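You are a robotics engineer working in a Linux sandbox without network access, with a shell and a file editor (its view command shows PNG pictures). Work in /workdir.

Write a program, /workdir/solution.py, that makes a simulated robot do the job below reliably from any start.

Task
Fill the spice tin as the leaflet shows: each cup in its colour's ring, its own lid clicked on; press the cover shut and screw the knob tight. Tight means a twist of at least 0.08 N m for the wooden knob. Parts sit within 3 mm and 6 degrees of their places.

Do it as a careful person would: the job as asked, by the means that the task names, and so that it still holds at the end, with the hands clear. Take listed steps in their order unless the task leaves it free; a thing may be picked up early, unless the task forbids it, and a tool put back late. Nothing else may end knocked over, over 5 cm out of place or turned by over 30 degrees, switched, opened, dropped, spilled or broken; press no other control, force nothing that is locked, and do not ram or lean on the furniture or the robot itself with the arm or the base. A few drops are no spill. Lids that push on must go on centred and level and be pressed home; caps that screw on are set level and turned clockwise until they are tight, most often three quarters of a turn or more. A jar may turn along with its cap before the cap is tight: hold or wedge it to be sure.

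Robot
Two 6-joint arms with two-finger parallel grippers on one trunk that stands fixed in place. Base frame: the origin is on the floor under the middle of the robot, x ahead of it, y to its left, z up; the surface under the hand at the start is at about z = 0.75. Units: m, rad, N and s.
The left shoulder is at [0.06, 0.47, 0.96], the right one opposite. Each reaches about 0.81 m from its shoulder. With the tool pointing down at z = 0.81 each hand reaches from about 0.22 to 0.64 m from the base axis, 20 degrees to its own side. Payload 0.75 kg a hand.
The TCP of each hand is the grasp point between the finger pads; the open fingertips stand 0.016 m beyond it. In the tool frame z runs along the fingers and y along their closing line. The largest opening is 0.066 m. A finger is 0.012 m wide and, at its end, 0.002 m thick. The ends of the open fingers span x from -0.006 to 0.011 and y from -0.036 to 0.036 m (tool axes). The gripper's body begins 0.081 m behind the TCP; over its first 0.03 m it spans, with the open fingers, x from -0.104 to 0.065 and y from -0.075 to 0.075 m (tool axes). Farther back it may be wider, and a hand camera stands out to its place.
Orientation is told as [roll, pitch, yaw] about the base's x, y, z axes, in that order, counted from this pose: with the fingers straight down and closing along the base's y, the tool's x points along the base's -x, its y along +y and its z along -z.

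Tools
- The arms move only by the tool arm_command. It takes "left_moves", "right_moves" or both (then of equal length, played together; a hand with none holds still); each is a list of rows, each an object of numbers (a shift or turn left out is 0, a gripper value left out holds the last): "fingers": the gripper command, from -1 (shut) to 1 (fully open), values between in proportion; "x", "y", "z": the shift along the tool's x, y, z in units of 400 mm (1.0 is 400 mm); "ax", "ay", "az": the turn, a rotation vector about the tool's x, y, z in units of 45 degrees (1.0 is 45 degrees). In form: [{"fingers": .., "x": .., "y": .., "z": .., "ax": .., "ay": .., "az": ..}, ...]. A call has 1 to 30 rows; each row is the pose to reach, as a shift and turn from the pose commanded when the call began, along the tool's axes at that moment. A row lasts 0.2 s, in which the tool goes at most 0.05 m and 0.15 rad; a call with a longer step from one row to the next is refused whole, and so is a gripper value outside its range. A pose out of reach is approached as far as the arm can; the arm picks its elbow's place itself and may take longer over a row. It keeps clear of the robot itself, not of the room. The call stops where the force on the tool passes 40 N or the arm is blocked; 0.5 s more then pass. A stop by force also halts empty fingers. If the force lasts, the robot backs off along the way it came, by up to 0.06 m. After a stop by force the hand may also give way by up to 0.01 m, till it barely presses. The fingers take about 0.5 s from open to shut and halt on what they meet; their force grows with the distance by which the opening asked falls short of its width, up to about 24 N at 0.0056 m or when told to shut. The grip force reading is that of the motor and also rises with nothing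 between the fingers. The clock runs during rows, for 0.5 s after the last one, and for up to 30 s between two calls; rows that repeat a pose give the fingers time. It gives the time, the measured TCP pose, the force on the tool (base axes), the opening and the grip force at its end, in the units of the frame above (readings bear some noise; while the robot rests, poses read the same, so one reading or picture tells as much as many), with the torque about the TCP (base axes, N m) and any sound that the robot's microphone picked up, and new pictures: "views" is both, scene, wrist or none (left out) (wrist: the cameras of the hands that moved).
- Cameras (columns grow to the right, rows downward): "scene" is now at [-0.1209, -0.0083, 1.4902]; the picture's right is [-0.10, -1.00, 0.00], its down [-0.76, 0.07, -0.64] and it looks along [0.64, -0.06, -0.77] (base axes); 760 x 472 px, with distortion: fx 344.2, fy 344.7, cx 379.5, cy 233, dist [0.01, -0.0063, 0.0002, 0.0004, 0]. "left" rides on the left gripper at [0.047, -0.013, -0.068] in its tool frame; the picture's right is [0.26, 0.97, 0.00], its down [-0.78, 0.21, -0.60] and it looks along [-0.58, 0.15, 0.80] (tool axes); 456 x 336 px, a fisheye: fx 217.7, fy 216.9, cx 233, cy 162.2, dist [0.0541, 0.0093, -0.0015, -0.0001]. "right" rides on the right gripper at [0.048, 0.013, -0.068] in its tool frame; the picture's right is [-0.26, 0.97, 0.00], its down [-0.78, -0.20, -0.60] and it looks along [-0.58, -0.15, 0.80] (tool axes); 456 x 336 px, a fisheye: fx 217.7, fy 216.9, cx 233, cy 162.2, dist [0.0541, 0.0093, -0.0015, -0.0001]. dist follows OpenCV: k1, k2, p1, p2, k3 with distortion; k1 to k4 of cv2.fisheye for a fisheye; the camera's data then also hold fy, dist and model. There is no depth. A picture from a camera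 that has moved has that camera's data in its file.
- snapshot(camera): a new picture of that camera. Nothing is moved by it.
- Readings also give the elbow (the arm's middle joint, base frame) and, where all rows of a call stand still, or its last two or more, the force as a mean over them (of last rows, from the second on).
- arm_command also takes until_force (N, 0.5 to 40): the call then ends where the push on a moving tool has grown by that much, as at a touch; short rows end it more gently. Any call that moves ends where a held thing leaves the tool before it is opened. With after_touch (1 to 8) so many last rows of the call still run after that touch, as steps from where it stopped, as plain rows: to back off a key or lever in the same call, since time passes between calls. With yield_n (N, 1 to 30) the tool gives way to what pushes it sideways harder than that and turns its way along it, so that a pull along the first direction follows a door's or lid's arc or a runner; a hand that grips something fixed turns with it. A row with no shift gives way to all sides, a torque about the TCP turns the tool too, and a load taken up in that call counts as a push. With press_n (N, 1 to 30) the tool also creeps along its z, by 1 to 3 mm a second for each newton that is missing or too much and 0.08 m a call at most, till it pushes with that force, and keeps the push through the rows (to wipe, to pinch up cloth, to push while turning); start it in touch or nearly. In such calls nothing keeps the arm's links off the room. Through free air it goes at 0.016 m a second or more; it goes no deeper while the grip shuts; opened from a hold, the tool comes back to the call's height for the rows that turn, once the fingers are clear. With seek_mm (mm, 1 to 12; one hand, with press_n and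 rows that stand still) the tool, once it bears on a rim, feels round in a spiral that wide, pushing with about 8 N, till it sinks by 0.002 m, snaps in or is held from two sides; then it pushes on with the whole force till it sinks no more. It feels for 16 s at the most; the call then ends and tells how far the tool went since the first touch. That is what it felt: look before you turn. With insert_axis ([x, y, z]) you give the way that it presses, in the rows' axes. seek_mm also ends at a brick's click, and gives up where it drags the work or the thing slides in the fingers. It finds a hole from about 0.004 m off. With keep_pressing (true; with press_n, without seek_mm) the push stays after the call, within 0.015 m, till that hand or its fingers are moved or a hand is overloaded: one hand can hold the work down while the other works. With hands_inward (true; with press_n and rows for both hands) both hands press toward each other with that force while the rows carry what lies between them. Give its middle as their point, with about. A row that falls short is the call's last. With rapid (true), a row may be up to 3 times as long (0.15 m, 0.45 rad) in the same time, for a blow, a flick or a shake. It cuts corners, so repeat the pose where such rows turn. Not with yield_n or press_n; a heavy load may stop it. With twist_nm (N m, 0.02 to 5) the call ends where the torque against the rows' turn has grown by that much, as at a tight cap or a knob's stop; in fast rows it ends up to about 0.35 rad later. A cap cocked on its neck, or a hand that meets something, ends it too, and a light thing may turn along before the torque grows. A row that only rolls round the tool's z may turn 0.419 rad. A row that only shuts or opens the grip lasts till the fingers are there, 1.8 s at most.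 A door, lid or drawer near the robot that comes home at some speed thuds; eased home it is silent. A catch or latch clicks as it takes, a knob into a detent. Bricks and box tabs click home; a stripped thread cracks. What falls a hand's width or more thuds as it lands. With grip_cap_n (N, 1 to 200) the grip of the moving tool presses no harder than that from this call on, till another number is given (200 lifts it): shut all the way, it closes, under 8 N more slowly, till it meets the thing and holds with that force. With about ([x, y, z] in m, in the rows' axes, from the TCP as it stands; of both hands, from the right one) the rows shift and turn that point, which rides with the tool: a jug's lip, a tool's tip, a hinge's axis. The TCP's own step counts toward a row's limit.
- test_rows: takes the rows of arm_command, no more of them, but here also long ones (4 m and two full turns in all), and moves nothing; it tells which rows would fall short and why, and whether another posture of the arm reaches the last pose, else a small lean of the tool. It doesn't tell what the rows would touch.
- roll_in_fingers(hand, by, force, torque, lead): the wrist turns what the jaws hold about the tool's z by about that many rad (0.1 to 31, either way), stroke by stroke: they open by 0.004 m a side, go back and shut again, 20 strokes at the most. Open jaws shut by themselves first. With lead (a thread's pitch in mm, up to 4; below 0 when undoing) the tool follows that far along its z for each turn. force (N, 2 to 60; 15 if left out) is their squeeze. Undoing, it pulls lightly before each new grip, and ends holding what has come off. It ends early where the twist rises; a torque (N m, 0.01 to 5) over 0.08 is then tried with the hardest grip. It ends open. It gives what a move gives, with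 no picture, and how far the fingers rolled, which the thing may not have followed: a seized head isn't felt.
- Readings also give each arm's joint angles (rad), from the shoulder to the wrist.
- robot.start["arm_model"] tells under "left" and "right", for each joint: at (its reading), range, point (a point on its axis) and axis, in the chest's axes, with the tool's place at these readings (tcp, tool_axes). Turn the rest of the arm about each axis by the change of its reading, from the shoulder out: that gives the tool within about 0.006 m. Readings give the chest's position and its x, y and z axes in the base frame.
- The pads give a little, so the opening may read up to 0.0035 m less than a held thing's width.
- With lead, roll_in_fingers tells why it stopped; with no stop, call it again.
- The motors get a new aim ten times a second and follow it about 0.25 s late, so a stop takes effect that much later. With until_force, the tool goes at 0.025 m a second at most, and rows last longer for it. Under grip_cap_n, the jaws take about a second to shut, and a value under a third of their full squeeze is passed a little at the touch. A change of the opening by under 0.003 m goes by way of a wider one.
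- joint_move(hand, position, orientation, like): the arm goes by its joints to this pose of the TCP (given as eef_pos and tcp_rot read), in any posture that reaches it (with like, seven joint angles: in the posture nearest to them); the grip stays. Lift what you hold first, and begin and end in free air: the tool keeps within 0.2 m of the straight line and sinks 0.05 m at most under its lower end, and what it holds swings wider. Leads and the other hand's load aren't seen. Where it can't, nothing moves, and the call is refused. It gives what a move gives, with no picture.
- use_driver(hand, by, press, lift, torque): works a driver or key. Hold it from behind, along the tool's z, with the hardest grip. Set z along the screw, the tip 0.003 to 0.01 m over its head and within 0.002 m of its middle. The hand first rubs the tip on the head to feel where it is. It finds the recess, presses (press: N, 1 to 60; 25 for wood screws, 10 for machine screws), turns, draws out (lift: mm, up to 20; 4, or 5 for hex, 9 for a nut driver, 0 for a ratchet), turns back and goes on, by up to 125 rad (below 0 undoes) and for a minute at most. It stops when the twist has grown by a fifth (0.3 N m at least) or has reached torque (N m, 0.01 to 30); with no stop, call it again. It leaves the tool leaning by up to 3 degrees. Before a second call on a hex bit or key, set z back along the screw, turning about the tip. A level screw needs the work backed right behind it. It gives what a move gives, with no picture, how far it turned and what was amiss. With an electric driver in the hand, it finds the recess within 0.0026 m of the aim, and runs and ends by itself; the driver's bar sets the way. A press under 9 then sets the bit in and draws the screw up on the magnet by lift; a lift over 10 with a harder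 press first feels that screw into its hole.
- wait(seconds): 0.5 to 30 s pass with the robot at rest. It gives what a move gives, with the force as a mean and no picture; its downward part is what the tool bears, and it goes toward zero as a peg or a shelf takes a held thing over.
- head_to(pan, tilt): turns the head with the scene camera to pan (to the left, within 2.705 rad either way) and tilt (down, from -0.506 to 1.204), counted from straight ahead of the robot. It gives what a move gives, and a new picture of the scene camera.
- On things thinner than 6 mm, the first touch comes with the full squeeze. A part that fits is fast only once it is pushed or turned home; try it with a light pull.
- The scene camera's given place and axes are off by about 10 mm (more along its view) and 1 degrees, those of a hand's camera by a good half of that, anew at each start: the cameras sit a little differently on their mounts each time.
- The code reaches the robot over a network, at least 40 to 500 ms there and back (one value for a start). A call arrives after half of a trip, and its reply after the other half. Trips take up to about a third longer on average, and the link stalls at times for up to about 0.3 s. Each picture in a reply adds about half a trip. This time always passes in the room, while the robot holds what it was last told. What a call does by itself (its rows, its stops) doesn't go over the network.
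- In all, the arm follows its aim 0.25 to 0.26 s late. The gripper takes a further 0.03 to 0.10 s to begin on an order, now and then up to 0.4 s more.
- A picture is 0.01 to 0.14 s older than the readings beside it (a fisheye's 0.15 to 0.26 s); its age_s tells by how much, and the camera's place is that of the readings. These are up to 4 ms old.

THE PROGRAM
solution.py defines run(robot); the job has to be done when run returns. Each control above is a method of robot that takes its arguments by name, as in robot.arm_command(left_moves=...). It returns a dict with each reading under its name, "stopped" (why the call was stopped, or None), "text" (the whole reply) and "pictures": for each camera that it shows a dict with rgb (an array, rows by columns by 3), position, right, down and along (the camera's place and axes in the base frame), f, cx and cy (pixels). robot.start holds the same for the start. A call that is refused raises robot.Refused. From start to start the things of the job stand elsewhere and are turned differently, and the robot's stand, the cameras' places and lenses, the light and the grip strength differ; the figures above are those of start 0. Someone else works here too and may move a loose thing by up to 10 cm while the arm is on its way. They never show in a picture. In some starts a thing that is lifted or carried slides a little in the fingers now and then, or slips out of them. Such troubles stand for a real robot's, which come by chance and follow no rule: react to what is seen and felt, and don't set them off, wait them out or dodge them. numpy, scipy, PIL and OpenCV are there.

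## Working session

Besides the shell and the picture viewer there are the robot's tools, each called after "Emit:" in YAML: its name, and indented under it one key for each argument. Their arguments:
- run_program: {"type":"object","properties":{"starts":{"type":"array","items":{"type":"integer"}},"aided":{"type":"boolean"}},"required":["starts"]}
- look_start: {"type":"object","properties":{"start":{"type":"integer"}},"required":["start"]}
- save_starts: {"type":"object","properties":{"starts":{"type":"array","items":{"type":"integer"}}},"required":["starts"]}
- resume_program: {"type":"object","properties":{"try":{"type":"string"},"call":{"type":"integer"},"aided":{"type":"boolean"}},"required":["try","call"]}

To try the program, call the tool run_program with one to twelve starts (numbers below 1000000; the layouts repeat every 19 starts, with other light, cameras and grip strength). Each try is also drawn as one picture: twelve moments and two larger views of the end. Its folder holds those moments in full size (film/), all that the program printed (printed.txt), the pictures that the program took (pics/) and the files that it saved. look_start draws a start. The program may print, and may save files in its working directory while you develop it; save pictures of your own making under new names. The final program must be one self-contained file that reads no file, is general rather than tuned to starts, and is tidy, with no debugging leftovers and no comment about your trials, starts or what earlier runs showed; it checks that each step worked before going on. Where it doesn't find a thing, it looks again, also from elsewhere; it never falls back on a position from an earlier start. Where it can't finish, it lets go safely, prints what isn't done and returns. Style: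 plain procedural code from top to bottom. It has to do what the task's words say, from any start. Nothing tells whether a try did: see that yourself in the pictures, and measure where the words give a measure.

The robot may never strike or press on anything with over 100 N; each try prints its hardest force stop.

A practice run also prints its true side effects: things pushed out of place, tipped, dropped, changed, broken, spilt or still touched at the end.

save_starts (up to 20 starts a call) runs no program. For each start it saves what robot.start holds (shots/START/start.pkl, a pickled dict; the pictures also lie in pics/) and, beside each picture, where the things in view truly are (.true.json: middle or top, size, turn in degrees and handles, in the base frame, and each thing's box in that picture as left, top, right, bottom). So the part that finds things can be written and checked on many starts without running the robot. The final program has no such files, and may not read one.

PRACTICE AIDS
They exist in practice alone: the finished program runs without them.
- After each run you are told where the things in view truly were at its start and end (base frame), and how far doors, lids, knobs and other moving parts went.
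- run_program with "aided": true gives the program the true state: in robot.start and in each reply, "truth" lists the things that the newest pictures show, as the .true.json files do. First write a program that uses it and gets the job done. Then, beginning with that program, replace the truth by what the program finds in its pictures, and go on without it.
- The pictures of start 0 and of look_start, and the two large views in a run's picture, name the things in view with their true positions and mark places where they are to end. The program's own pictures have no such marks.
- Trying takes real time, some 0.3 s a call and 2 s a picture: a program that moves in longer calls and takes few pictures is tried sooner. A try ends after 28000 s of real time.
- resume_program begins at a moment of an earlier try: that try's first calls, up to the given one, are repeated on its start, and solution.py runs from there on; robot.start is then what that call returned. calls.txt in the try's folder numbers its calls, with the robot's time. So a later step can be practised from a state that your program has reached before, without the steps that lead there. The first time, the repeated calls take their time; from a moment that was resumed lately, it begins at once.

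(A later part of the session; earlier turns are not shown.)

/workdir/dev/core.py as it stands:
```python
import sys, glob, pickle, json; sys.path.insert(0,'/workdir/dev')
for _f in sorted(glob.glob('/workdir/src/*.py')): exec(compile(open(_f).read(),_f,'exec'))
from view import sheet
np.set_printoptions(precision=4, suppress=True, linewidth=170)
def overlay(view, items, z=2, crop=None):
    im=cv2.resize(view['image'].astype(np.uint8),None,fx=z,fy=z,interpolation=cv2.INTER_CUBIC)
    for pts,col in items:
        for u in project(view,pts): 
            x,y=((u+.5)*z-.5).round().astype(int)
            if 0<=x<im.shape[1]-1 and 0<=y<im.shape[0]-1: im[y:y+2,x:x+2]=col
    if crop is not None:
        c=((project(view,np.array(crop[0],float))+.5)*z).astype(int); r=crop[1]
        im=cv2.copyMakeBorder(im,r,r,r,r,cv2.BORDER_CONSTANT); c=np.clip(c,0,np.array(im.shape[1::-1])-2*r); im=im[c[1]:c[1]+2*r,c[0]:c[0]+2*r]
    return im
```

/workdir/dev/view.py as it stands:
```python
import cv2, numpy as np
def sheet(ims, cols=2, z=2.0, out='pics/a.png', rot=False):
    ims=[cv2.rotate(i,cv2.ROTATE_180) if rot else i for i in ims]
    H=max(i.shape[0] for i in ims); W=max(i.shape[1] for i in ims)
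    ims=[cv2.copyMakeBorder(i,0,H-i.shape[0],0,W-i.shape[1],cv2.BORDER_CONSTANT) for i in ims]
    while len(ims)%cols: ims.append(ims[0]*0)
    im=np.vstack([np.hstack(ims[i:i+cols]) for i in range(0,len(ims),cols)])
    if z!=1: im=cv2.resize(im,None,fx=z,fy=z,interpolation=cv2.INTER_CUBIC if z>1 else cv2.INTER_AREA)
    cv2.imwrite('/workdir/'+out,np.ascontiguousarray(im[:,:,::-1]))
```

```bash
cd /workdir && cat src/35_plan.py src/36_grips.py src/40_survey.py src/50_handle.py
```

```text
# ---------------------------------------------------------------- planning

def hand_points(gap):
    """Points on the fingers and on the gripper's body, in the tool frame."""
    fingers = finger_slices(gap, 24)
    fingers = np.concatenate([fingers, (fingers + np.roll(fingers, 1, 2)) / 2], 2).reshape(-1, 3)
    return np.vstack([fingers] + [grid(*reach, step=0.0125) + middle for middle, reach in HAND_BODY])


def clearance(points, things):
    """The least distance from these points to the tin, the leaflet, the platform and these things."""
    local, on_mat = (carried(np.linalg.inv(frame), points) for frame in (tin_pose(), mat_pose()))
    gaps = [np.maximum(np.abs(np.hypot(*local[:, :2].T) - 0.1005) - 0.0015, local[:, 2] - RIM_Z).min(),
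            leaflet_distance(on_mat).min() - 0.003, 2 * (on_mat[:, 2] - ground(on_mat)).min(),
            np.maximum(points[:, 0] - PLATFORM_EDGE, points[:, 2] - PLATFORM_TOP).min() - 0.002]
    low = points[local[:, 2] < 0.1]
    for (_, kind), frame in things.items() if len(low) else ():
        x, y, z = ((low - frame[:3, 3]) @ frame[:3, :3]).T
        gaps.append(np.max([np.hypot(x, y) - SIZE[kind][0], z - SIZE[kind][1], -z], axis=0).min())
        if kind == 'cover':
            gaps.append(np.maximum(np.hypot(x, y) - 0.013, z - 0.032).min())
    return min(gaps)


def strain(hand, tool, reach=REACH):
    """0 for an easy posture, growing toward the arm's limits, and infinite beyond them."""
    stretch = np.linalg.norm(wrist_of(hand, tool))
    if not 0.2 < stretch < reach:
        return np.inf
    q = inverse(hand, tool)
    if abs(q[3]) > 1.35 or not 0.3 < q[4] < 2.05 or abs(q[5]) > 2.85:
        return np.inf
    return max(0, stretch - 0.57) * 12 + max(0, 0.7 - q[4]) + max(0, abs(q[5]) - 2.2) * 0.3 + abs(q[5]) * 0.02


def viewpoint(hand, target, yaw, distance):
    """A free pose from which the hand's camera sees the target between the fingers, looking about toward yaw."""
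    mount, best = mount_pose(hand)[:3, 3], (np.inf, None)
    for turned in (0, -0.25, 0.25, -0.5, 0.5, -0.8, 0.8):
        for lean in (0, 0.15, 0.3, 0.45):
            for farther in (0, 0.04, 0.08):
                axes = tool_axes(yaw + turned, lean)
                tool = pose(target - axes @ (mount + (distance + farther) * unit([0, 0, 0.035] - mount)), axes)
                cost = abs(turned) + 0.8 * lean + 5 * farther + strain(hand, tool)
                if cost < best[0] and tool[2, 3] > tin_pose()[2, 3] + 0.1 and \
                        clearance(carried(tool, hand_points(OPEN)), known_things()) > 0.025:
                    best = (cost, tool)
    return best[1]


def bearing_from(hand, place):
    return np.arctan2(*(place - SHOULDER[hand])[1::-1])


def travel(hand, goal, part=None, held=None, **options):
    """Go to a pose over the first arch that is free."""
    points, things = hand_points(OPEN)[::3], known_things(part)
    if part:
        points = np.vstack([points, corners_of(held, SIZE[part[1]][0], 0, SIZE[part[1]][1])])
    start, best = tool_pose(hand), (-np.inf, None)
    for bulge, draw_in in ((0.02, 0), (0.05, 0.05), (0.06, 0.12), (0.08, 0.2)):
        path = arch(hand, start, goal, held, bulge, draw_in)
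        room = [clearance(carried(tool, points), things) for tool in path]
        best = max(best, (min(room), path), key=lambda option: option[0])
        if min(room) > min(0.02, room[0] - 0.002, room[-1] - 0.002):
            break
    state['room'] = best[0]
    if not follow(hand, path if min(room) >= best[0] else best[1], **options):
        raise Setback(f"the {hand} arm {state['reading']['stopped']}")


def park(hand):
    if np.linalg.norm(change_between(tool_pose(hand), park_pose(hand))) > 0.1:
        travel(hand, park_pose(hand))


def seat_in_tin(part):
    colour, kind = part
    x, y = ring_centre(colour)[:2] if kind in ('cup', 'lid') else SMALL_HOLE.get(kind, (0, 0))
    return pose([x, y, SEAT_Z[kind]], about('z', -np.pi / 2 if kind == 'spoon' else 0))


def grip_pose(kind, yaw, lean):
    """The tool's pose in the frame of the part that it holds."""
    axes = tool_axes(yaw, lean)
    return pose(GRIP[kind][0] * UP - axes @ PAD, axes)


def body_points(kind, frame):
    if kind == 'cover':
        return corners_of(frame, SIZE[kind][0], 0, SIZE[kind][1])
    profile = np.array(PROFILE[kind] + [(3.5, 57)] * (kind == 'spoon')) / 1000
    return carried(frame, np.vstack([radius * spokes(24) + z * UP for radius, z in profile]))


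def resting(kind, place, axes):
    """The part turned like this, with its middle over this place and its lowest point on it."""
    frame = pose(place - axes @ (SIZE[kind][1] / 2 * UP), axes)
    return raised(frame, place[2] - body_points(kind, frame)[:, 2].min())


def carry_height(kind, frame):
    """How far a part at this pose must rise to pass over the tin."""
    return max(0.02, tin_pose()[2, 3] + RIM_Z + 0.012 - body_points(kind, frame)[:, 2].min())


def things_round(part, frame):
    """What a hand must mind that holds the part at this pose."""
    return {other: at for other, at in known_things(part).items()
            if np.linalg.norm((at - frame)[:2, 3]) < 0.15 + SIZE[other[1]][0]
            and not (other in state['placed'] and other == (part[0], 'cup'))}


def posture_cost(hand, kind, frame, tool, rise):
    """How awkward this pose of the tool is, at the part and when lifted, and how badly its camera sees the part's foot."""
    lean, camera = np.arccos(min(1, -tool[2, 2])), carried(tool, state['mount'][hand][:3, 3])
    cost = max(strain(hand, tool), strain(hand, raised(tool, rise))) + 0.75 * lean + 2 * max(0, tool[2, 0])
    if cost < np.inf and np.linalg.norm((frame - tin_pose())[:2, 3]) < TIN_INNER:
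        foot = frame[:3, 3] + ENTRY[kind] * UP + SIZE[kind][0] * unit((camera - frame[:3, 3]) * [1, 1, 0])
        cost += 0.5 * behind_tin_wall(foot[None], camera, tin_pose())[0] if kind != 'cover' else 0
        if kind == 'knob':
            cost += 2 * lean + max(strain(hand, turned_about(frame, tool, angle)) for angle in (-1.2, -2.4))
    return cost


def turned_about(frame, tool, angle):
    """The tool's pose turned about the upright line through the frame's origin."""
    return pose(frame[:3, 3]) @ pose(axes=about('z', angle)) @ pose(-frame[:3, 3]) @ tool


def cramp_cost(points, things):
    return np.interp(clearance(points, things), [-0.002, 0.002, 0.006, 0.015], [8, 1, 0.2, 0], np.inf)


def holds(part, frame, spare):
    """For each hand and lean toward the part's axis, the cheapest way to hold the part at this pose: cost and yaw."""
    kind, things, result = part[1], things_round(part, frame), {}
    points, rise = hand_points(min(OPEN, GRIP[kind][1] + spare)), carry_height(kind, frame)
    yaws = np.radians(np.arange(-180, 180, 180 if kind == 'spoon' else 7.5))
    spins = np.array([pose(axes=about('z', yaw)) for yaw in yaws])
    for lean in np.arange(-31, 32) / 10:
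        tools = frame @ spins @ grip_pose(kind, 0, lean)
        fit = (tools[:, 2, 2] < -0.52) & (tools[:, 2, 0] < 0.72) & (np.abs(tools[:, 2, 1]) < 0.35)
        for hand in HANDS:
            within = np.flatnonzero(fit & (np.linalg.norm(wrist_of(hand, tools), axis=1) < REACH))
            for cost, i in sorted((posture_cost(hand, kind, frame, tools[i], rise), i) for i in within):
                if cost >= result.get((hand, lean), (np.inf,))[0]:
                    break
                cost += cramp_cost(carried(tools[i], points), things)
                if cost < result.get((hand, lean), (np.inf,))[0]:
                    result[hand, lean] = (cost, yaws[i])
    return result


def free_places(part, count):
    """Places on the mat with room for the part, those first that both hands reach best."""
    radius = max(SIZE[part[1]][0], SIZE[part[1]][1] / 2)
    local = grid(0.14, 0.38, 0, step=0.01) + [-0.01, 0, MAT_Z]
    places = carried(mat_pose(), local)
    room = np.min([np.hypot(*(places - tin_pose()[:3, 3])[:, :2].T) - TIN_OUTER - 0.005, leaflet_distance(local),
                   places[:, 0] - PLATFORM_EDGE - 0.02]
                  + [np.hypot(*(places - at[:3, 3])[:, :2].T) - SIZE[other[1]][0]
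                     for other, at in known_things(part).items()], axis=0) - radius
    far = np.max([np.linalg.norm(places - SHOULDER[hand], axis=1) for hand in HANDS], axis=0) - np.minimum(room, 0.04)
    chosen = []
    for i in np.argsort(far):
        if room[i] > 0.015 and len(chosen) < count and all(np.linalg.norm(places[i] - other) > 0.055 for other in chosen):
            chosen.append(places[i])
    return chosen


def stopovers(part, start):
    """Poses in which the part can be left for the other hand or for another grip."""
    if part == SPOON and tilt_of(start) < 0.6 and PESTLE not in state['placed']:
        hole = tin_pose() @ pose(seat_in_tin(PESTLE)[:3, 3] * [0.975, 0.975, 1])
        return [hole @ pose(axes=about('z', yaw)) for yaw in np.radians(np.arange(-180, 180, 30))]
    attitudes = [np.eye(3)]
    if tilt_of(start) > 0.6:
        attitudes += [about('z', yaw) @ about('y', np.pi / 2) for yaw in np.radians(np.arange(0, 360, 60))]
    if tilt_of(start) > 2.4:
        attitudes.append(about('y', np.pi))
    return [resting(part[1], place, axes) for place in free_places(part, 8) for axes in attitudes]


def cheapest_leg(taking, leaving):
    return min(((taking[key][0] + leaving[key][0], key) for key in taking if key in leaving), default=(np.inf, None))


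def plan_leg(part):
    """The first leg of the part's cheapest route to its seat, straight or by way of stopovers."""
    start, seat = where(part), tin_pose() @ seat_in_tin(part)
    taking, goals, leaving, to_go = holds(part, start, 0.014), [seat], [holds(part, seat, 0.006)], [0]
    if cheapest_leg(taking, leaving[0])[0] > 3.5:
        goals += stopovers(part, start)
        leaving += [holds(part, goal, 0.014) for goal in goals[1:]]
        legs = np.array([[cheapest_leg(one, other)[0] for other in leaving] for one in leaving])
        to_go = np.r_[0, np.full(len(goals) - 1, np.inf)]
        for _ in range(3):
            to_go = np.minimum(to_go, 1.5 + (legs + to_go).min(1))
    cost, best = min((cheapest_leg(taking, one)[0] + to_go[i], i) for i, one in enumerate(leaving))
    if cost == np.inf:
        return None
    key = cheapest_leg(taking, leaving[best])[1]
    return dict(cost=cost, hand=key[0], lean=key[1], take_cost=taking[key][0], take_yaw=taking[key][1],
                leave_yaw=leaving[best][key][1], stopover=goals[best] if best else None)


# ---------------------------------------------------------------- looking round

def look(hand):
    picture = state['robot'].snapshot(camera=hand)['pictures'][hand]
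    q = read_joints(hand)
    view = make_view(picture, camera_pose(hand, q), hand, q, state['reading'][hand + '_finger_gap'])
    return dict(view, white=state['white'].get(hand))


def look_at(hand, target, yaw, distance):
    tool = viewpoint(hand, target, yaw, distance)
    if tool is None:
        return None
    park(HANDS[1 - HANDS.index(hand)])
    travel(hand, tool, gap=OPEN)
    return look(hand)


def scene_view():
    picture = state['robot'].snapshot(camera='scene')['pictures']['scene']
    return make_view(picture, given_frame(picture))


def find_tin():
    """Find the tin in the scene camera's picture, turning the head if need be, and tie that camera to it."""
    for turn_head in (None, (0.0, 0.9), (0.3, 0.8), (-0.3, 0.8)):
        if turn_head:
            state['reading'] = state['robot'].head_to(pan=turn_head[0], tilt=turn_head[1])
        view = scene_view()
        tin = search_rings(view, pose([0.45, 0, PLATE_HEIGHT]), 0.35, np.radians(np.arange(-12, 13, 4)))
        seen, _, share, _ = fit_outline(view, rings_outline, tin, np.diag([0.01, 0.01, 0.012, 0.018, 0.018, 0.04]) ** 2,
                                        lambda points, eye: behind_tin_wall(points, eye, tin), reaches=(2, 1.5, 1.5, 1))
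        if share > 0.6:
            state['calib'][24:] = *tin[:3, 3], np.arctan2(seen[1, 0], seen[0, 0])
            state['scene'] = np.linalg.inv(seen) @ view['frame']
            return view
    raise Unfinished('the tin is not to be seen')


def tie_to_tin(view):
    view['frame'] = tin_pose() @ state['scene']
    view['white'] = mat_colour(view)
    return view


def calibrate(hand):
    """Look at the tin from three sides, and at the fingers; gives the pictures."""
    views = []
    for turned, distance in ((0, 0.26), (0.9, 0.24), (-0.9, 0.24), (0.4, 0.3), (-0.4, 0.3)):
        middle = tin_pose()[:3, 3]
        view = look_at(hand, middle, bearing_from(hand, middle) + turned, distance) if len(views) < 3 else None
        if view and (calibrate_on_fingers(view, not views) or views) and calibrate_on_tin(view, {}, len(views) < 2):
            views.append(view)
    if len(views) < 2:
        raise Unfinished(f'the {hand} camera does not make out the tin and its own fingers')
    state['white'][hand] = np.median([mat_colour(view) for view in views], axis=0)
    return views


def look_over_table(hand):
    """Pictures of this hand's side of the table, and of the places that the tin and the platform hide."""
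    side, views = 1 if hand == 'left' else -1, []
    for x, y, yaw in ((0.14, 0.03, -1.2), (0.1, 0.33, 0), (-0.1, 0.36, 0.3), (-0.1, 0.15, -0.6)):
        target = carried(tin_pose(), np.array([x, side * y, MAT_Z]))
        view = look_at(hand, target, side * yaw, 0.28)
        if view:
            calibrate_on_tin(view, {})
            views.append(view)
    return views


def begin(robot):
    joint_and_mount = [0.01, 0.01, 0.01, 0.035, 0.035, 0.04, 0.004, 0.004, 0.006, 0.01, 0.01, 0.01]
    state.update(robot=robot, reading=robot.start, calib=np.r_[np.zeros(24), 0.45, 0, PLATE_HEIGHT, 0],
                 spread=np.diag(2 * joint_and_mount + [0.012, 0.012, 0.0015, 0.02]) ** 2,
                 slack={hand: np.zeros(6) for hand in HANDS}, loose={}, placed={}, white={})
    state['mount'] = {hand: np.linalg.inv(tool_pose(hand)) @ given_frame(robot.start['pictures'][hand]) for hand in HANDS}
    for hand in HANDS:
        follow(hand, arch(hand, tool_pose(hand), park_pose(hand)), gap=OPEN)
    scene, views = find_tin(), []
    for hand in HANDS[::-1]:
        views += calibrate(hand) + look_over_table(hand)
    return scene, views


# ---------------------------------------------------------------- taking and leaving things

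def spread_in(axes, place, angles):
    """A covariance of poses, given by its standard deviations along and about these axes."""
    both = np.kron(np.eye(2), axes)
    return both @ np.diag(np.r_[place, angles] ** 2) @ both.T


def locate(view, part, expected, reach):
    """The part's pose as the picture shows it within reach of the expected one, or None."""
    shape, hidden, like = shape_of(part), hidden_by(known_things(part)), likeness(view, part)
    tilts = [np.zeros(3)] + list(0.2 * spokes(6)) * (part[1] in ('cup', 'lid'))
    prior = spread_in(np.eye(3), [0.01, 0.01, 0.003], [0.1, 0.1, 0.1] if len(tilts) > 1 else [0.03, 0.03, 0.1])
    centre = search_outline(view, shape, [expected], grid(reach, reach, 0, step=0.002), hidden, 1.5, like)
    fits = []
    for tilt in tilts:
        start = search_outline(view, shape, [nudge(levelled(centre), np.r_[0, 0, 0, tilt])],
                               grid(0.009, 0.009, 0, step=0.0015), hidden, 1.2, like)
        fits.append(fit_outline(view, shape, levelled(centre), prior, hidden, start))
    seen, _, share, count = max(fits, key=lambda fit: fit[2])
    state['fit'] = (share, count, seen)
    return seen if share > 0.5 and count > 15 else None


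def see_in_hand(view, part, held, settled):
    """The held part's pose as the picture shows it, or None. Once settled it counts as slid only if that fits far better."""
    tool = view['frame'] @ np.linalg.inv(mount_pose(view['hand']))
    shape, expected = shape_of(part, in_hand=True), tool @ held
    hidden = hidden_by({other: at for other, at in known_things(part).items() if other[0] != part[0]})
    prior = spread_in(tool[:3, :3], [0.004, 0.002, 0.004], [0.03, 0.1, 0.05])
    start = search_outline(view, shape, [expected], grid(0.006, 0.002, 0.006, step=0.001) @ tool[:3, :3].T, hidden, 1.0)
    seen, _, share, count = fit_outline(view, shape, expected, prior, hidden, start)
    stayed = fit_outline(view, shape, expected, np.diag([0.0001] * 3 + [0.002] * 3) ** 2, hidden, reaches=(1.5,))[2]
    state['fit'] = (share, count, seen, stayed)
    if settled and stayed > max(0.35, share - 0.25):
        return expected
    return seen if share > 0.5 and count > 15 else None


def see_held(hand, part, settled=True):
    """Update how the part lies in the hand; gives its pose, tied to the tin where that is in view."""
    view = look(hand)
    seen = see_in_hand(view, part, state['held'], settled)
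    if seen is None:
        return None
    in_camera = np.linalg.inv(view['frame']) @ seen
    calibrate_on_tin(view, {**known_things(part), part: seen})
    state['held'] = mount_pose(hand) @ in_camera
    return view['frame'] @ in_camera


def take(hand, part, yaw, lean):
    kind = part[1]
    grip, gap = grip_pose(kind, yaw, lean), min(OPEN, GRIP[kind][1] + 0.014)
    park(HANDS[1 - HANDS.index(hand)])
    travel(hand, raised(where(part) @ grip, 0.05), gap=OPEN)
    view = look(hand)
    seen = locate(view, part, where(part), 0.02)
    if seen is None:
        return False
    state['loose'][part] = seen
    glide(hand, seen @ pose([0, 0, 0.02]) @ grip, gap=gap)
    glide(hand, seen @ grip, 0.01)
    settle(hand, seen @ grip, within=0.001)
    state['held'] = np.linalg.inv(tool_pose(hand)) @ seen
    work_fingers(hand, 0)
    glide(hand, raised(tool_pose(hand), carry_height(seen)))
    del state['loose'][part]
    return see_held(hand, part, settled=False) is not None


def steer(hand, seen, goal, step=0.01, **options):
    """Move the held part from where it is seen to the goal, whatever its turn about its own axis."""
    goal = pose(goal[:3, 3], (levelled(seen) if tilt_of(seen) > 0.015 else seen)[:3, :3])
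    return glide(hand, goal @ np.linalg.inv(seen) @ tool_pose(hand), step, **options)


def bring(hand, part, goal, yaw, lean, height):
    nominal = goal @ grip_pose(part[1], yaw, lean)
    frame = pose(goal[:3, 3], levelled(nominal @ state['held'])[:3, :3])
    travel(hand, raised(frame, carry_height(goal)) @ np.linalg.inv(state['held']), part, state['held'])
    seen = see_held(hand, part)
    for _ in range(4):
        steer(hand, seen, raised(goal, height))
        seen = see_held(hand, part)
        if np.linalg.norm((seen - goal)[:2, 3]) < 0.0004 and tilt_of(seen) < 0.02:
            break
    return seen
```

```bash
cd /workdir && cat dev/logger.py dev/build.sh dev/pg.py dev/fu.py dev/fu4.py; ls runs
```

```text
# ---- development only
import pickle, copy, zlib
np.set_printoptions(precision=4, suppress=True, linewidth=170)
LOG = []
def say(*a): print('[%d %.0f]' % (len(LOG) - 1, state['reading']['clock']), *a, file=open('say.txt', 'a'))
def mm(x): return (np.asarray(x) * 1000).round(1)
def snap(): return copy.deepcopy({k: v for k, v in state.items() if k not in ('robot', 'reading')})
class Logged:
    def __init__(self, robot): self.r = robot; self.start = robot.start; self.Refused = robot.Refused; LOG.append(('start', {}, robot.start, None))
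    def __getattr__(self, name):
        def call(**kw):
            before = snap()
            reply = getattr(self.r, name)(**kw)
            LOG.append((name, kw, reply, before))
            extra = [l for l in reply['text'].split('\n') if l and not l.startswith(('clock', 'left_', 'right_', 'chest', 'head pan', 'left joints', 'right joints', 'truth'))]
            if name != 'snapshot' and (extra or reply.get('stopped')): say('   !', name, reply.get('stopped'), ' | '.join(extra)[:400])
            return reply
        return call
def dump(): pickle.dump(LOG + [('end', {}, {}, snap())], open('log.pkl', 'wb'))
def truth(name):
    words = name.split()
    for e in LOG[::-1]:
        for t in e[2].get('truth', []) or []:
            if t['name'].split()[0] == words[0] and t['name'].split()[-1] == words[-1]: return t

def traced(name, after):
    f = globals()[name]
    def g(*a, **k):
        r = f(*a, **k); after(r, *a, **k); return r
    globals()[name] = g
traced('calibrate_on_tin', lambda r, v, *a, **k: say('  tin', v['hand'], r, '%.2f' % state['fit'][0], state['fit'][1], mm(state['fit'][2])))
traced('travel', lambda r, h, goal, *a, **k: say(' travel', h, goal[:3, 3].round(3), 'room', mm(state['room']), 'err', mm(change_between(goal, tool_pose(h)))))
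SHOTS = []
def shot(view, part, frame, in_hand=False):
    rows = shape_of(part, in_hand)(carried(np.linalg.inv(frame), view['frame'][:3, 3]))
    im = cv2.resize((255 * (view['image'] / 255) ** 0.8).astype(np.uint8), None, fx=2, fy=2, interpolation=cv2.INTER_CUBIC)
    for u in project(view, carried(frame, rows[:, :3])):
        x, y = ((u + .5) * 2 - .5).round().astype(int)
        if 0 <= x < im.shape[1] - 1 and 0 <= y < im.shape[0] - 1: im[y:y + 2, x:x + 2] = (255, 0, 255)
    im = im[::-1, ::-1].copy(); cv2.putText(im, '%d %s' % (len(LOG) - 1, ' '.join(part)), (10, 30), 0, 1, (255, 255, 0), 2)
    cv2.imwrite('o%04d.jpg' % (len(LOG) - 1), im[:, :, ::-1])
def rel(part, seen):
    if seen is None: return ('unseen',)
    r = np.linalg.inv(tin_pose() @ seat_in_tin(part)) @ seen
    return 'seat', mm(r[:3, 3]), 'tilt', mm(r[:2, 2])
def _loc(r, view, part, expected, *a, **k):
    share, count, seen = state['fit']; shot(view, part, seen); t = truth(' '.join(part))
    say('  locate', part, r is not None, '%.2f' % share, count, 'moved', mm(seen[:3, 3] - expected[:3, 3]), 'tilt', mm(seen[:2, 2]),
        *(('vs truth', mm(carried(seen, SIZE[part[1]][1] / 2 * UP) - t['centre']), t.get('tilt')) if t else ()))
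traced('locate', _loc)
def _inh(r, view, part, held, settled):
    share, count, seen, stayed = state['fit']; shot(view, part, seen, True)
    tool = view['frame'] @ np.linalg.inv(mount_pose(view['hand']))
    say('  in hand', r is not None, 'KEPT' if r is not None and r is not seen else 'NEW', '%.2f/%.2f' % (share, stayed), count, 'slid', mm(change_between(held, np.linalg.inv(tool) @ seen)), 'gap', mm(view['gap']))
traced('see_in_hand', _inh)
traced('see_held', lambda r, hand, part, **k: r is not None and say('  held', *rel(part, r)))
def rd(hand):
    r = state['reading']; return 'tool', mm(tool_pose(hand)[:3, 3]), 'F', r.get(hand + '_mean force', r[hand + '_contact_force']), 'T', r[hand + '_wrist_torque'], 'gap', mm(r[hand + '_finger_gap']), 'grip', r[hand + '_grasp_force']
def resume(robot, run, call):
    L = pickle.load(open('/workdir/runs/%s/log.pkl' % run, 'rb'))
    state.update(L[call + 1][3]); state['reading'] = [e[2] for e in L[:call + 1] if 'left_eef_pos' in e[2]][-1]
    state['robot'] = Logged(robot); LOG[:] = L[:call + 1]
def from_truth():
    for p in PARTS:
        t = truth(' '.join(p))
        if t: state['loose'][p] = upright(p, np.r_[t['centre'][:2], 0.758])
TRUE = {}
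def from_layout(k):
    tin, loose = pickle.load(open('/workdir/dev/lay.pkl', 'rb'))[k]; TRUE['tin'] = tin
    state['loose'] = {p: f for p, f in loose.items() if p not in state['placed']}
def tr(part):
    t = truth(' '.join(part)); return ('truth', mm(np.array(t['centre']) - carried(TRUE['tin'] @ seat_in_tin(part), SIZE[part[1]][1] / 2 * UP)), t.get('tilt'), t.get('yaw')) if t else ()
def film(hand, part, seen=None):
    v = look(hand); shot(v, part, seen if seen is not None else tool_pose(hand) @ state['held'], True)
#!/bin/bash
cd /workdir
if [ -z "$1" ]; then cat src/*.py > solution.py; else cat src/*.py dev/logger.py dev/$1.py > solution.py; fi
python -c "compile(open('/workdir/solution.py').read(),'s','exec')" && wc -l solution.py
exec(open('/workdir/dev/core.py').read())
import time
LAY=pickle.load(open('dev/lay.pkl','rb'))
st=pickle.load(open('runs/010_start22/views.pkl','rb'))[0]; state['mount']=st['mount']; state['mat']=np.eye(4)
for i in map(int,sys.argv[1:]):
    tin,loose=LAY[i]; state['calib']=np.r_[np.zeros(24),tin[:3,3],0]; state['loose']=dict(loose); state['placed']={}
    for p in (SPOON,PESTLE): state['loose'][p[1],'sleeve']=loose[p]
    if i in (3,4,6,16): state['loose'][KNOB]=pose(tin[:3,3]+[.141,-.005,MAT_Z])
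    if i==5: state['loose'][KNOB]=resting('knob',tin[:3,3]+[.213,-.155,-.03],about('y',np.pi))
    if i==12: state['loose'][KNOB]=pose(tin[:3,3]+[.268,-.146,-.03])
    if i==15: state['loose'][KNOB]=pose(tin[:3,3]+[.215,-.12,-.03])
    t0=time.time(); out=[]
    for p in PARTS:
        s=[]
        for k in range(5):
            leg=plan_leg(p)
            if leg is None: s.append('NONE'); break
            s.append('%s%.1f/%.1f'%(leg['hand'][0].upper(),leg['cost'],leg['lean']))
            if leg['stopover'] is None: break
            state['loose'][p]=leg['stopover']
        if len(s)>1 or leg is None or leg['cost']>3: out.append('%s%s:%s'%(p[0][:3],p[1][0],'>'.join(s)))
        state['placed'][p]=seat_in_tin(p); del state['loose'][p]
    print(i,tin[:2,3].round(2),'%.0fs'%(time.time()-t0),' '.join(out),flush=True)
exec(open('/workdir/dev/lg.py').read())
import time
LAY=pickle.load(open('dev/lay.pkl','rb'))
LAY[5][1][KNOB]=pose([0.663,-0.215,0.75]); LAY[3][1][KNOB]=pose([0.591,-0.015,0.758])
def load_views(n):
    st,scene,views=pickle.load(open(glob.glob('runs/*_start%d/views.pkl'%n)[0],'rb')); state.clear(); state.update(st)
    for v in views+[scene]: v['image']=v['image'].astype(np.float32); v.pop('clear',None)
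    for v in views: v['white']=state['white'][v['hand']]
    return [tie_to_tin(scene)]+views
if __name__=='__main__':
  for n in map(int,sys.argv[1:]):
    views=load_views(n); t0=time.time()
    found=spot_things(views,PARTS,{}); places,free=table_places(); out=[]
    tin,loose=LAY[n%19]
    for p in list(found)+[p for p in PARTS if p not in found]:
        S=state['scores'][p]; best=places[np.unravel_index(S.argmax(),S.shape)]
        second=(S*(np.linalg.norm(places-best,axis=-1)>0.03)).max()
        err=np.linalg.norm(((best-tin_pose()[:3,3])-(loose[p][:3,3]-tin[:3,3]))[:2])
        out.append('%s-%s %.2f/%.2f %d%s'%(p[0][:3],p[1][:3],S.max(),second,err*1000,' <<%s'%best.round(3) if err>0.012 else ''))
    print(n,'%.0fs'%(time.time()-t0),' | '.join(out))
exec(open('/workdir/dev/fu.py').read().split("if __name__")[0])
def blob(view):
    im=np.log(cv2.GaussianBlur(view['image'],(0,0),0.8)+12)
    return im
def standout(view, part, places):
    """inside differs from a calm surround"""
    im=blob(view); r,h=SIZE[part[1]]; eye=view['frame'][:3,3]
    mid=places+h/2*UP; ray=unit(mid-eye); a=unit(np.cross(ray,UP)); b=np.cross(ray,a)
    def ring(rad,n): 
        s=spokes(n); return mid[:,None]+rad*(a[:,None]*s[None,:,:1]+b[:,None]*s[None,:,1:2])
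    pin=project(view,np.concatenate([ring(0.004,4),ring(0.008,8),ring(0.0115,12)],1)); pout=project(view,ring(0.024,16))
    I,O=sample(im,pin),sample(im,pout)
    d=np.linalg.norm(I[:,:,None]-O[:,None],axis=-1)   # inside x outside
    return np.minimum(np.sort(d,2)[:,:,1],0.35).mean(1)/0.35
orig=place_scores
for n in (24,31,34,22,33):
    views=load_views(n); tin,loose=LAY[n%19]
    known={p:pose(f[:3,3]-tin[:3,3]+tin_pose()[:3,3],f[:3,:3]) for p,f in loose.items() if p!=KNOB}
    places,free=table_places(); masked=[without(v,known) for v in views]; out=[]
    for name in ('orig','noLike','standout','both'):
        def ps(view,part,pl):
            if name=='orig': return orig(view,part,pl)
            if name=='standout': return standout(view,part,pl)
            global likeness; keep=likeness; likeness=lambda v,p: np.ones(v['image'].shape[:2],np.float32)
            r=orig(view,part,pl)/0.4; likeness=keep
            return r if name=='noLike' else np.sqrt(r*standout(view,part,pl))
        place_scores=ps
        S=joint_scores(masked,KNOB,places,free&apart_from(places,KNOB,known)); top=[]
        for k in range(4):
            b=places[np.unravel_index(S.argmax(),S.shape)]; top.append('%.2f(%d,%d)'%(S.max(),*((b-tin_pose()[:3,3])[:2]*1000))); S=S*(np.linalg.norm(places-b,axis=-1)>0.03)
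        print(n,name,*top)
002_start0
003_start0
004_start0
005_start0
005_start1
005_start2
006_start0
007_start0
007_start1
007_start10
007_start11
007_start2
007_start3
007_start4
007_start5
007_start6
007_start7
007_start8
007_start9
008_start12
008_start13
008_start14
008_start15
008_start16
008_start17
008_start18
009_start12
009_start15
009_start6
010_start22
010_start24
010_start31
010_start33
010_start34
011_start0
012_start1
013_start1
014_start1
015_start1
016_start1
017_start1
018_start1
019_start1
020_start1
021_start1
022_start1
023_start1
024_start1
025_start1
026_start1
027_start1
```

View /workdir/start0/pics/000_scene.png

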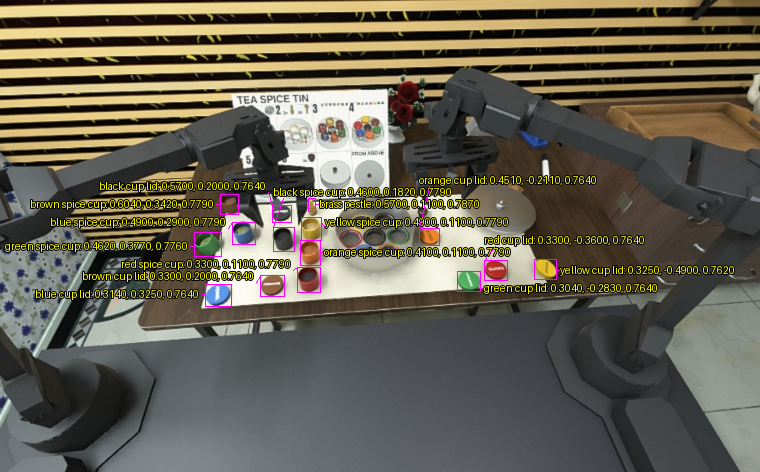

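```bash
cd /workdir && for f in e7 e8 e9 e10; do echo "### $f"; cat dev/$f.py; done
```

```text
### e7
def run(robot):
    try:
        scene, views = begin(Logged(robot))
        pickle.dump((snap(), scene, [{k: v[k].astype(np.uint8) if k == 'image' else v[k] for k in v if isinstance(k, str) and k != 'clear'} for v in views]), open('views.pkl', 'wb'))
    finally:
        dump()
### e8
def run(robot):
    robot = Logged(robot)
    state.update(robot=robot, reading=robot.start, calib=np.r_[np.zeros(24), 0.45, 0, PLATE_HEIGHT, 0],
                 slack={hand: np.zeros(6) for hand in HANDS}, loose={}, placed={}, white={})
    state['mount'] = {hand: np.linalg.inv(tool_pose(hand)) @ given_frame(robot.start['pictures'][hand]) for hand in HANDS}
    V = []
    try:
        follow('left', arch('left', tool_pose('left'), pose([0.33, 0.02, 1.03], tool_axes(-np.pi / 2, 0.9))), gap=OPEN)
        for yaw in (0, np.pi / 2, np.pi, -np.pi / 2 + 0.2):
            follow('right', arch('right', tool_pose('right'), pose([0.33, -0.2, 0.96], tool_axes(yaw))), gap=OPEN if yaw < 2 else 0.03)
            V.append((look('left'), scene_view(), tool_pose('right')))
        pickle.dump(V, open('v.pkl', 'wb'))
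    finally:
        dump()
### e9
def run(robot):
    try:
        resume(robot, '017_start1', 146); hand = 'right'
        say([e[2]['head pan, tilt'] for e in LOG if 'head pan, tilt' in e[2]][::20])
        part = ('yellow', 'lid'); goal = tin_pose() @ seat_in_tin(part)
        seen = see_held(hand, part)
        for off in ((0, 0), (0.0015, 0), (0, 0.0015), (-0.0015, 0), (0, -0.0015), (0, 0), (0, 0), (0,0)):
            g = nudge(goal, np.r_[off, 0, 0, 0, 0])
            steer(hand, seen, raised(g, 0.018)); seen = see_held(hand, part)
            steer(hand, seen, raised(g, 0.009)); seen = see_held(hand, part)
            say('DOWN', off, *rel(part, seen)); steer(hand, seen, raised(g, 0.0), 0.004); seen = see_held(hand, part); say('  =>', *rel(part, seen), *rd(hand))
            glide(hand, tool_pose(hand), push=3); seen = see_held(hand, part); say('  => push', *rel(part, seen), *rd(hand))
            glide(hand, raised(tool_pose(hand), 0.03 - (seen - goal)[2, 3]), 0.01); seen = see_held(hand, part)
    finally:
        dump()
### e10
def run(robot):
    try:
        resume(robot, '012_start1', 32); hand = 'left'
        travel(hand, pose(tin_pose()[:3, 3] + [0, 0, 0.12], tool_axes(-0.9)), gap=OPEN)
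        q = read_joints(hand); aim = q - band_and_sag(q)[1] + state['slack'][hand]; D = []
        def go(d, n=2):
            nonlocal aim
            command(hand, [row_between(forward(hand, aim), forward(hand, aim + d))] + [row_between(forward(hand, aim), forward(hand, aim + d))] * (n - 1))
            aim = aim + d; D.append((aim.copy(), read_joints(hand), state['reading']['left_joint angles']))
        for d, k in ((0.004, 10), (-0.004, 14), (0.008, 7), (-0.016, 4), (0.002, 16), (0, 3), (-0.03, 2), (0, 2), (0.03, 2), (0, 2)):
            for _ in range(k): go(d * np.array([1, 1, -1, 1, 1, 1]))
        pickle.dump(D, open('d.pkl', 'wb'))
    finally:
        dump()
```

```bash
cd /workdir && for f in e12 e13 e14 e15; do echo "### $f"; cat dev/$f.py; done; cat dev/os.py; cat dev/lg.py dev/core.py
```

```text
### e12
def run(robot):
    try:
        resume(robot, '020_start1', 86); from_layout(1)
        park('left')
        part = ('steel', 'cover')
        goal = tin_pose() @ seat_in_tin(part)
        cost, hand, lean, y0, y1 = plan_carry(part, where(part), goal); say('PLAN', part, cost, hand, lean, y0, y1)
        say('TAKE', take(hand, part, y0, lean), *rd(hand))
        seen = bring(hand, part, goal, y1, lean, 0.02)
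        say('AT', *rel(part, seen), *rd(hand), *tr(part)); scene_view()
        for h in (0.012, 0.006, 0.0):
            steer(hand, seen, raised(goal, h), 0.004); seen = see_held(hand, part); say('  =>', h, *rel(part, seen), *rd(hand), *tr(part))
        for push in (3, 8, 15):
            glide(hand, tool_pose(hand), push=push); seen = see_held(hand, part); say('  => push', push, *rel(part, seen), *rd(hand), *tr(part))
        glide(hand, tool_pose(hand))
        work_fingers(hand, GRIP[part[1]][1] + 0.012)
        glide(hand, raised(tool_pose(hand), 0.05)); state['placed'][part] = seat_in_tin(part)
        say('LOC', *rel(part, locate(look(hand), part, goal, 0.004)), *tr(part)); scene_view()
    finally:
        dump()
### e13
def run(robot):
    try:
        resume(robot, '021_start1', 122); from_layout(1)
        part = KNOB
        goal = tin_pose() @ seat_in_tin(part)
        cost, hand, lean, y0, y1 = plan_carry(part, where(part), goal); say('PLAN', part, cost, hand, lean, y0, y1)
        say('TAKE', take(hand, part, y0, lean), *rd(hand))
        y1 = bearing_from(hand, goal[:3, 3]) + 1.5
        seen = bring(hand, part, goal, y1, lean, 0.014)
        say('AT', *rel(part, seen), *rd(hand), *tr(part))
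        for h in (0.008, 0.005, 0.002):
            steer(hand, seen, raised(goal, h), 0.004); seen = see_held(hand, part); say('  =>', h, *rel(part, seen), *rd(hand), *tr(part))
        glide(hand, tool_pose(hand), push=3); seen = see_held(hand, part); say('  => push', *rel(part, seen), *rd(hand), *tr(part))
        for k in range(6):
            t = tool_pose(hand); c = pose(goal[:3, 3])
            glide(hand, c @ pose(axes=about('z', -0.5)) @ np.linalg.inv(c) @ t, push=3, twist_nm=0.15)
            seen = see_held(hand, part); say('  => turn', *rel(part, seen), *rd(hand), *tr(part), read_joints(hand))
    finally:
        dump()
### e14
def run(robot):
    try:
        resume(robot, '022_start1', 158); from_layout(1)
        part = KNOB; hand = 'right'
        goal = tin_pose() @ seat_in_tin(part); b = bearing_from(hand, goal[:3, 3])
        seen = see_held(hand, part)
        for stroke in range(8):
            glide(hand, tool_pose(hand))
            work_fingers(hand, 0.042)
            at = pose(seen[:3, 3])
            follow(hand, [at @ grip_pose('knob', y, 0) for y in np.linspace(b - 1.5, b + 1.5, 24)])
            v = look(hand); calibrate_on_tin(v, {part: seen}); s = locate(v, part, at, 0.002); say('FREE', *rel(part, s), *tr(part))
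            settle(hand, at @ grip_pose('knob', b + 1.5, 0))
            work_fingers(hand, 0); state['held'] = np.linalg.inv(tool_pose(hand)) @ at
            seen = see_held(hand, part, settled=False); say('  gripped', *rel(part, seen), *rd(hand))
            for k in range(2):
                ok = follow(hand, [at @ grip_pose('knob', y, 0) for y in np.linspace(b + 1.5 - 1.5 * k, b - 1.5 * k, 14)], push=3, twist_nm=0.15)
                seen = see_held(hand, part); say('  => turn', ok, *rel(part, seen), *rd(hand), read_joints(hand)[5])
                if not ok: return
    finally:
        dump()
### e15
def run(robot):
    try:
        resume(robot, '025_start1', 251); from_layout(1)
        part = KNOB; hand = 'right'; h = 0.003
        goal = tin_pose() @ seat_in_tin(part); b = bearing_from(hand, goal[:3, 3])
        def at(yaw, h): return pose(goal[:3, 3] + (h + 0.010 + 0.0117) * UP, tool_axes(yaw))
        def yaws():
            state['robot'].snapshot(camera='right')
            return [(truth(n) or {}).get(k) for n in ('wooden knob', 'tin cover') for k in ('yaw', 'centre')]
        v = look(hand); calibrate_on_tin(v, {part: raised(goal, h)}); goal = tin_pose() @ seat_in_tin(part)
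        s = locate(v, part, raised(goal, h), 0.002); say('FREE', *rel(part, s), *tr(part))
        h = (s - goal)[2, 3]; goal[:2, 3] = s[:2, 3]
        glide(hand, at(b + 2.55, h))
        work_fingers(hand, 0, grip_cap_n=200); say('  gripped', *rd(hand), yaws())
        command(hand, [{'az': 0.4 * (i + 1) / (np.pi / 4)} for i in range(9)]); t = tool_pose(hand)
        ok = follow(hand, [t @ pose(axes=about('z', a)) for a in np.arange(1, 20) * 0.1], push=4, twist_nm=0.12)
        say('  => turn', ok, *rd(hand), read_joints(hand)[5], yaws())
        work_fingers(hand, 0.042); say('open', *rd(hand), yaws())
        command(hand, [{'az': -0.4 * (i + 1) / (np.pi / 4)} for i in range(6)])
        work_fingers(hand, 0); say('  gripped', *rd(hand), yaws())
        glide(hand, tool_pose(hand), push=15)
        for k in range(12):
            r = command(hand, [{'az': 0.1 / (np.pi / 4)}] * 3)
            say('  => turn', *rd(hand), read_joints(hand)[5], yaws() if k % 2 == 0 else '')
        work_fingers(hand, 0.042); say('open', *rd(hand), yaws())
    finally:
        dump()
import sys,glob,cv2; sys.path.insert(0,'/workdir/dev')
from view import sheet
d=glob.glob('/workdir/runs/%s*'%sys.argv[1])[0]
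ims=[cv2.imread('%s/o%04d.jpg'%(d,int(n)))[:,:,::-1] for n in sys.argv[2:]]
sheet(ims,2 if len(ims)<5 else 3,0.75 if len(ims)<5 else 0.55)
exec(open('/workdir/dev/core.py').read())
def load(run): return pickle.load(open(glob.glob('/workdir/runs/%s*/log.pkl'%run)[0],'rb'))
def at(L,n):
    """restore the state before call n (a snapshot) and give its view"""
    import copy
    state.update(copy.deepcopy(L[n][3])); state['reading']=[e[2] for e in L[:n] if 'left_eef_pos' in e[2]][-1]
    h=L[n][1]['camera']
    if h=='scene': p=L[n][2]['pictures'][h]; return make_view(p,given_frame(p))
    q=read_joints(h); v=make_view(L[n][2]['pictures'][h],camera_pose(h,q),h,q,state['reading'][h+'_finger_gap']); v['white']=state['white'].get(h); return v
def gam(v,g=.6): return dict(v,image=255*(v['image']/255)**g)
def mm(x): return (np.asarray(x)*1000).round(1)
import sys, glob, pickle, json; sys.path.insert(0,'/workdir/dev')
for _f in sorted(glob.glob('/workdir/src/*.py')): exec(compile(open(_f).read(),_f,'exec'))
from view import sheet
np.set_printoptions(precision=4, suppress=True, linewidth=170)
def overlay(view, items, z=2, crop=None):
    im=cv2.resize(view['image'].astype(np.uint8),None,fx=z,fy=z,interpolation=cv2.INTER_CUBIC)
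    for pts,col in items:
        for u in project(view,pts): 
            x,y=((u+.5)*z-.5).round().astype(int)
            if 0<=x<im.shape[1]-1 and 0<=y<im.shape[0]-1: im[y:y+2,x:x+2]=col
    if crop is not None:
        c=((project(view,np.array(crop[0],float))+.5)*z).astype(int); r=crop[1]
        im=cv2.copyMakeBorder(im,r,r,r,r,cv2.BORDER_CONSTANT); c=np.clip(c,0,np.array(im.shape[1::-1])-2*r); im=im[c[1]:c[1]+2*r,c[0]:c[0]+2*r]
    return im
```

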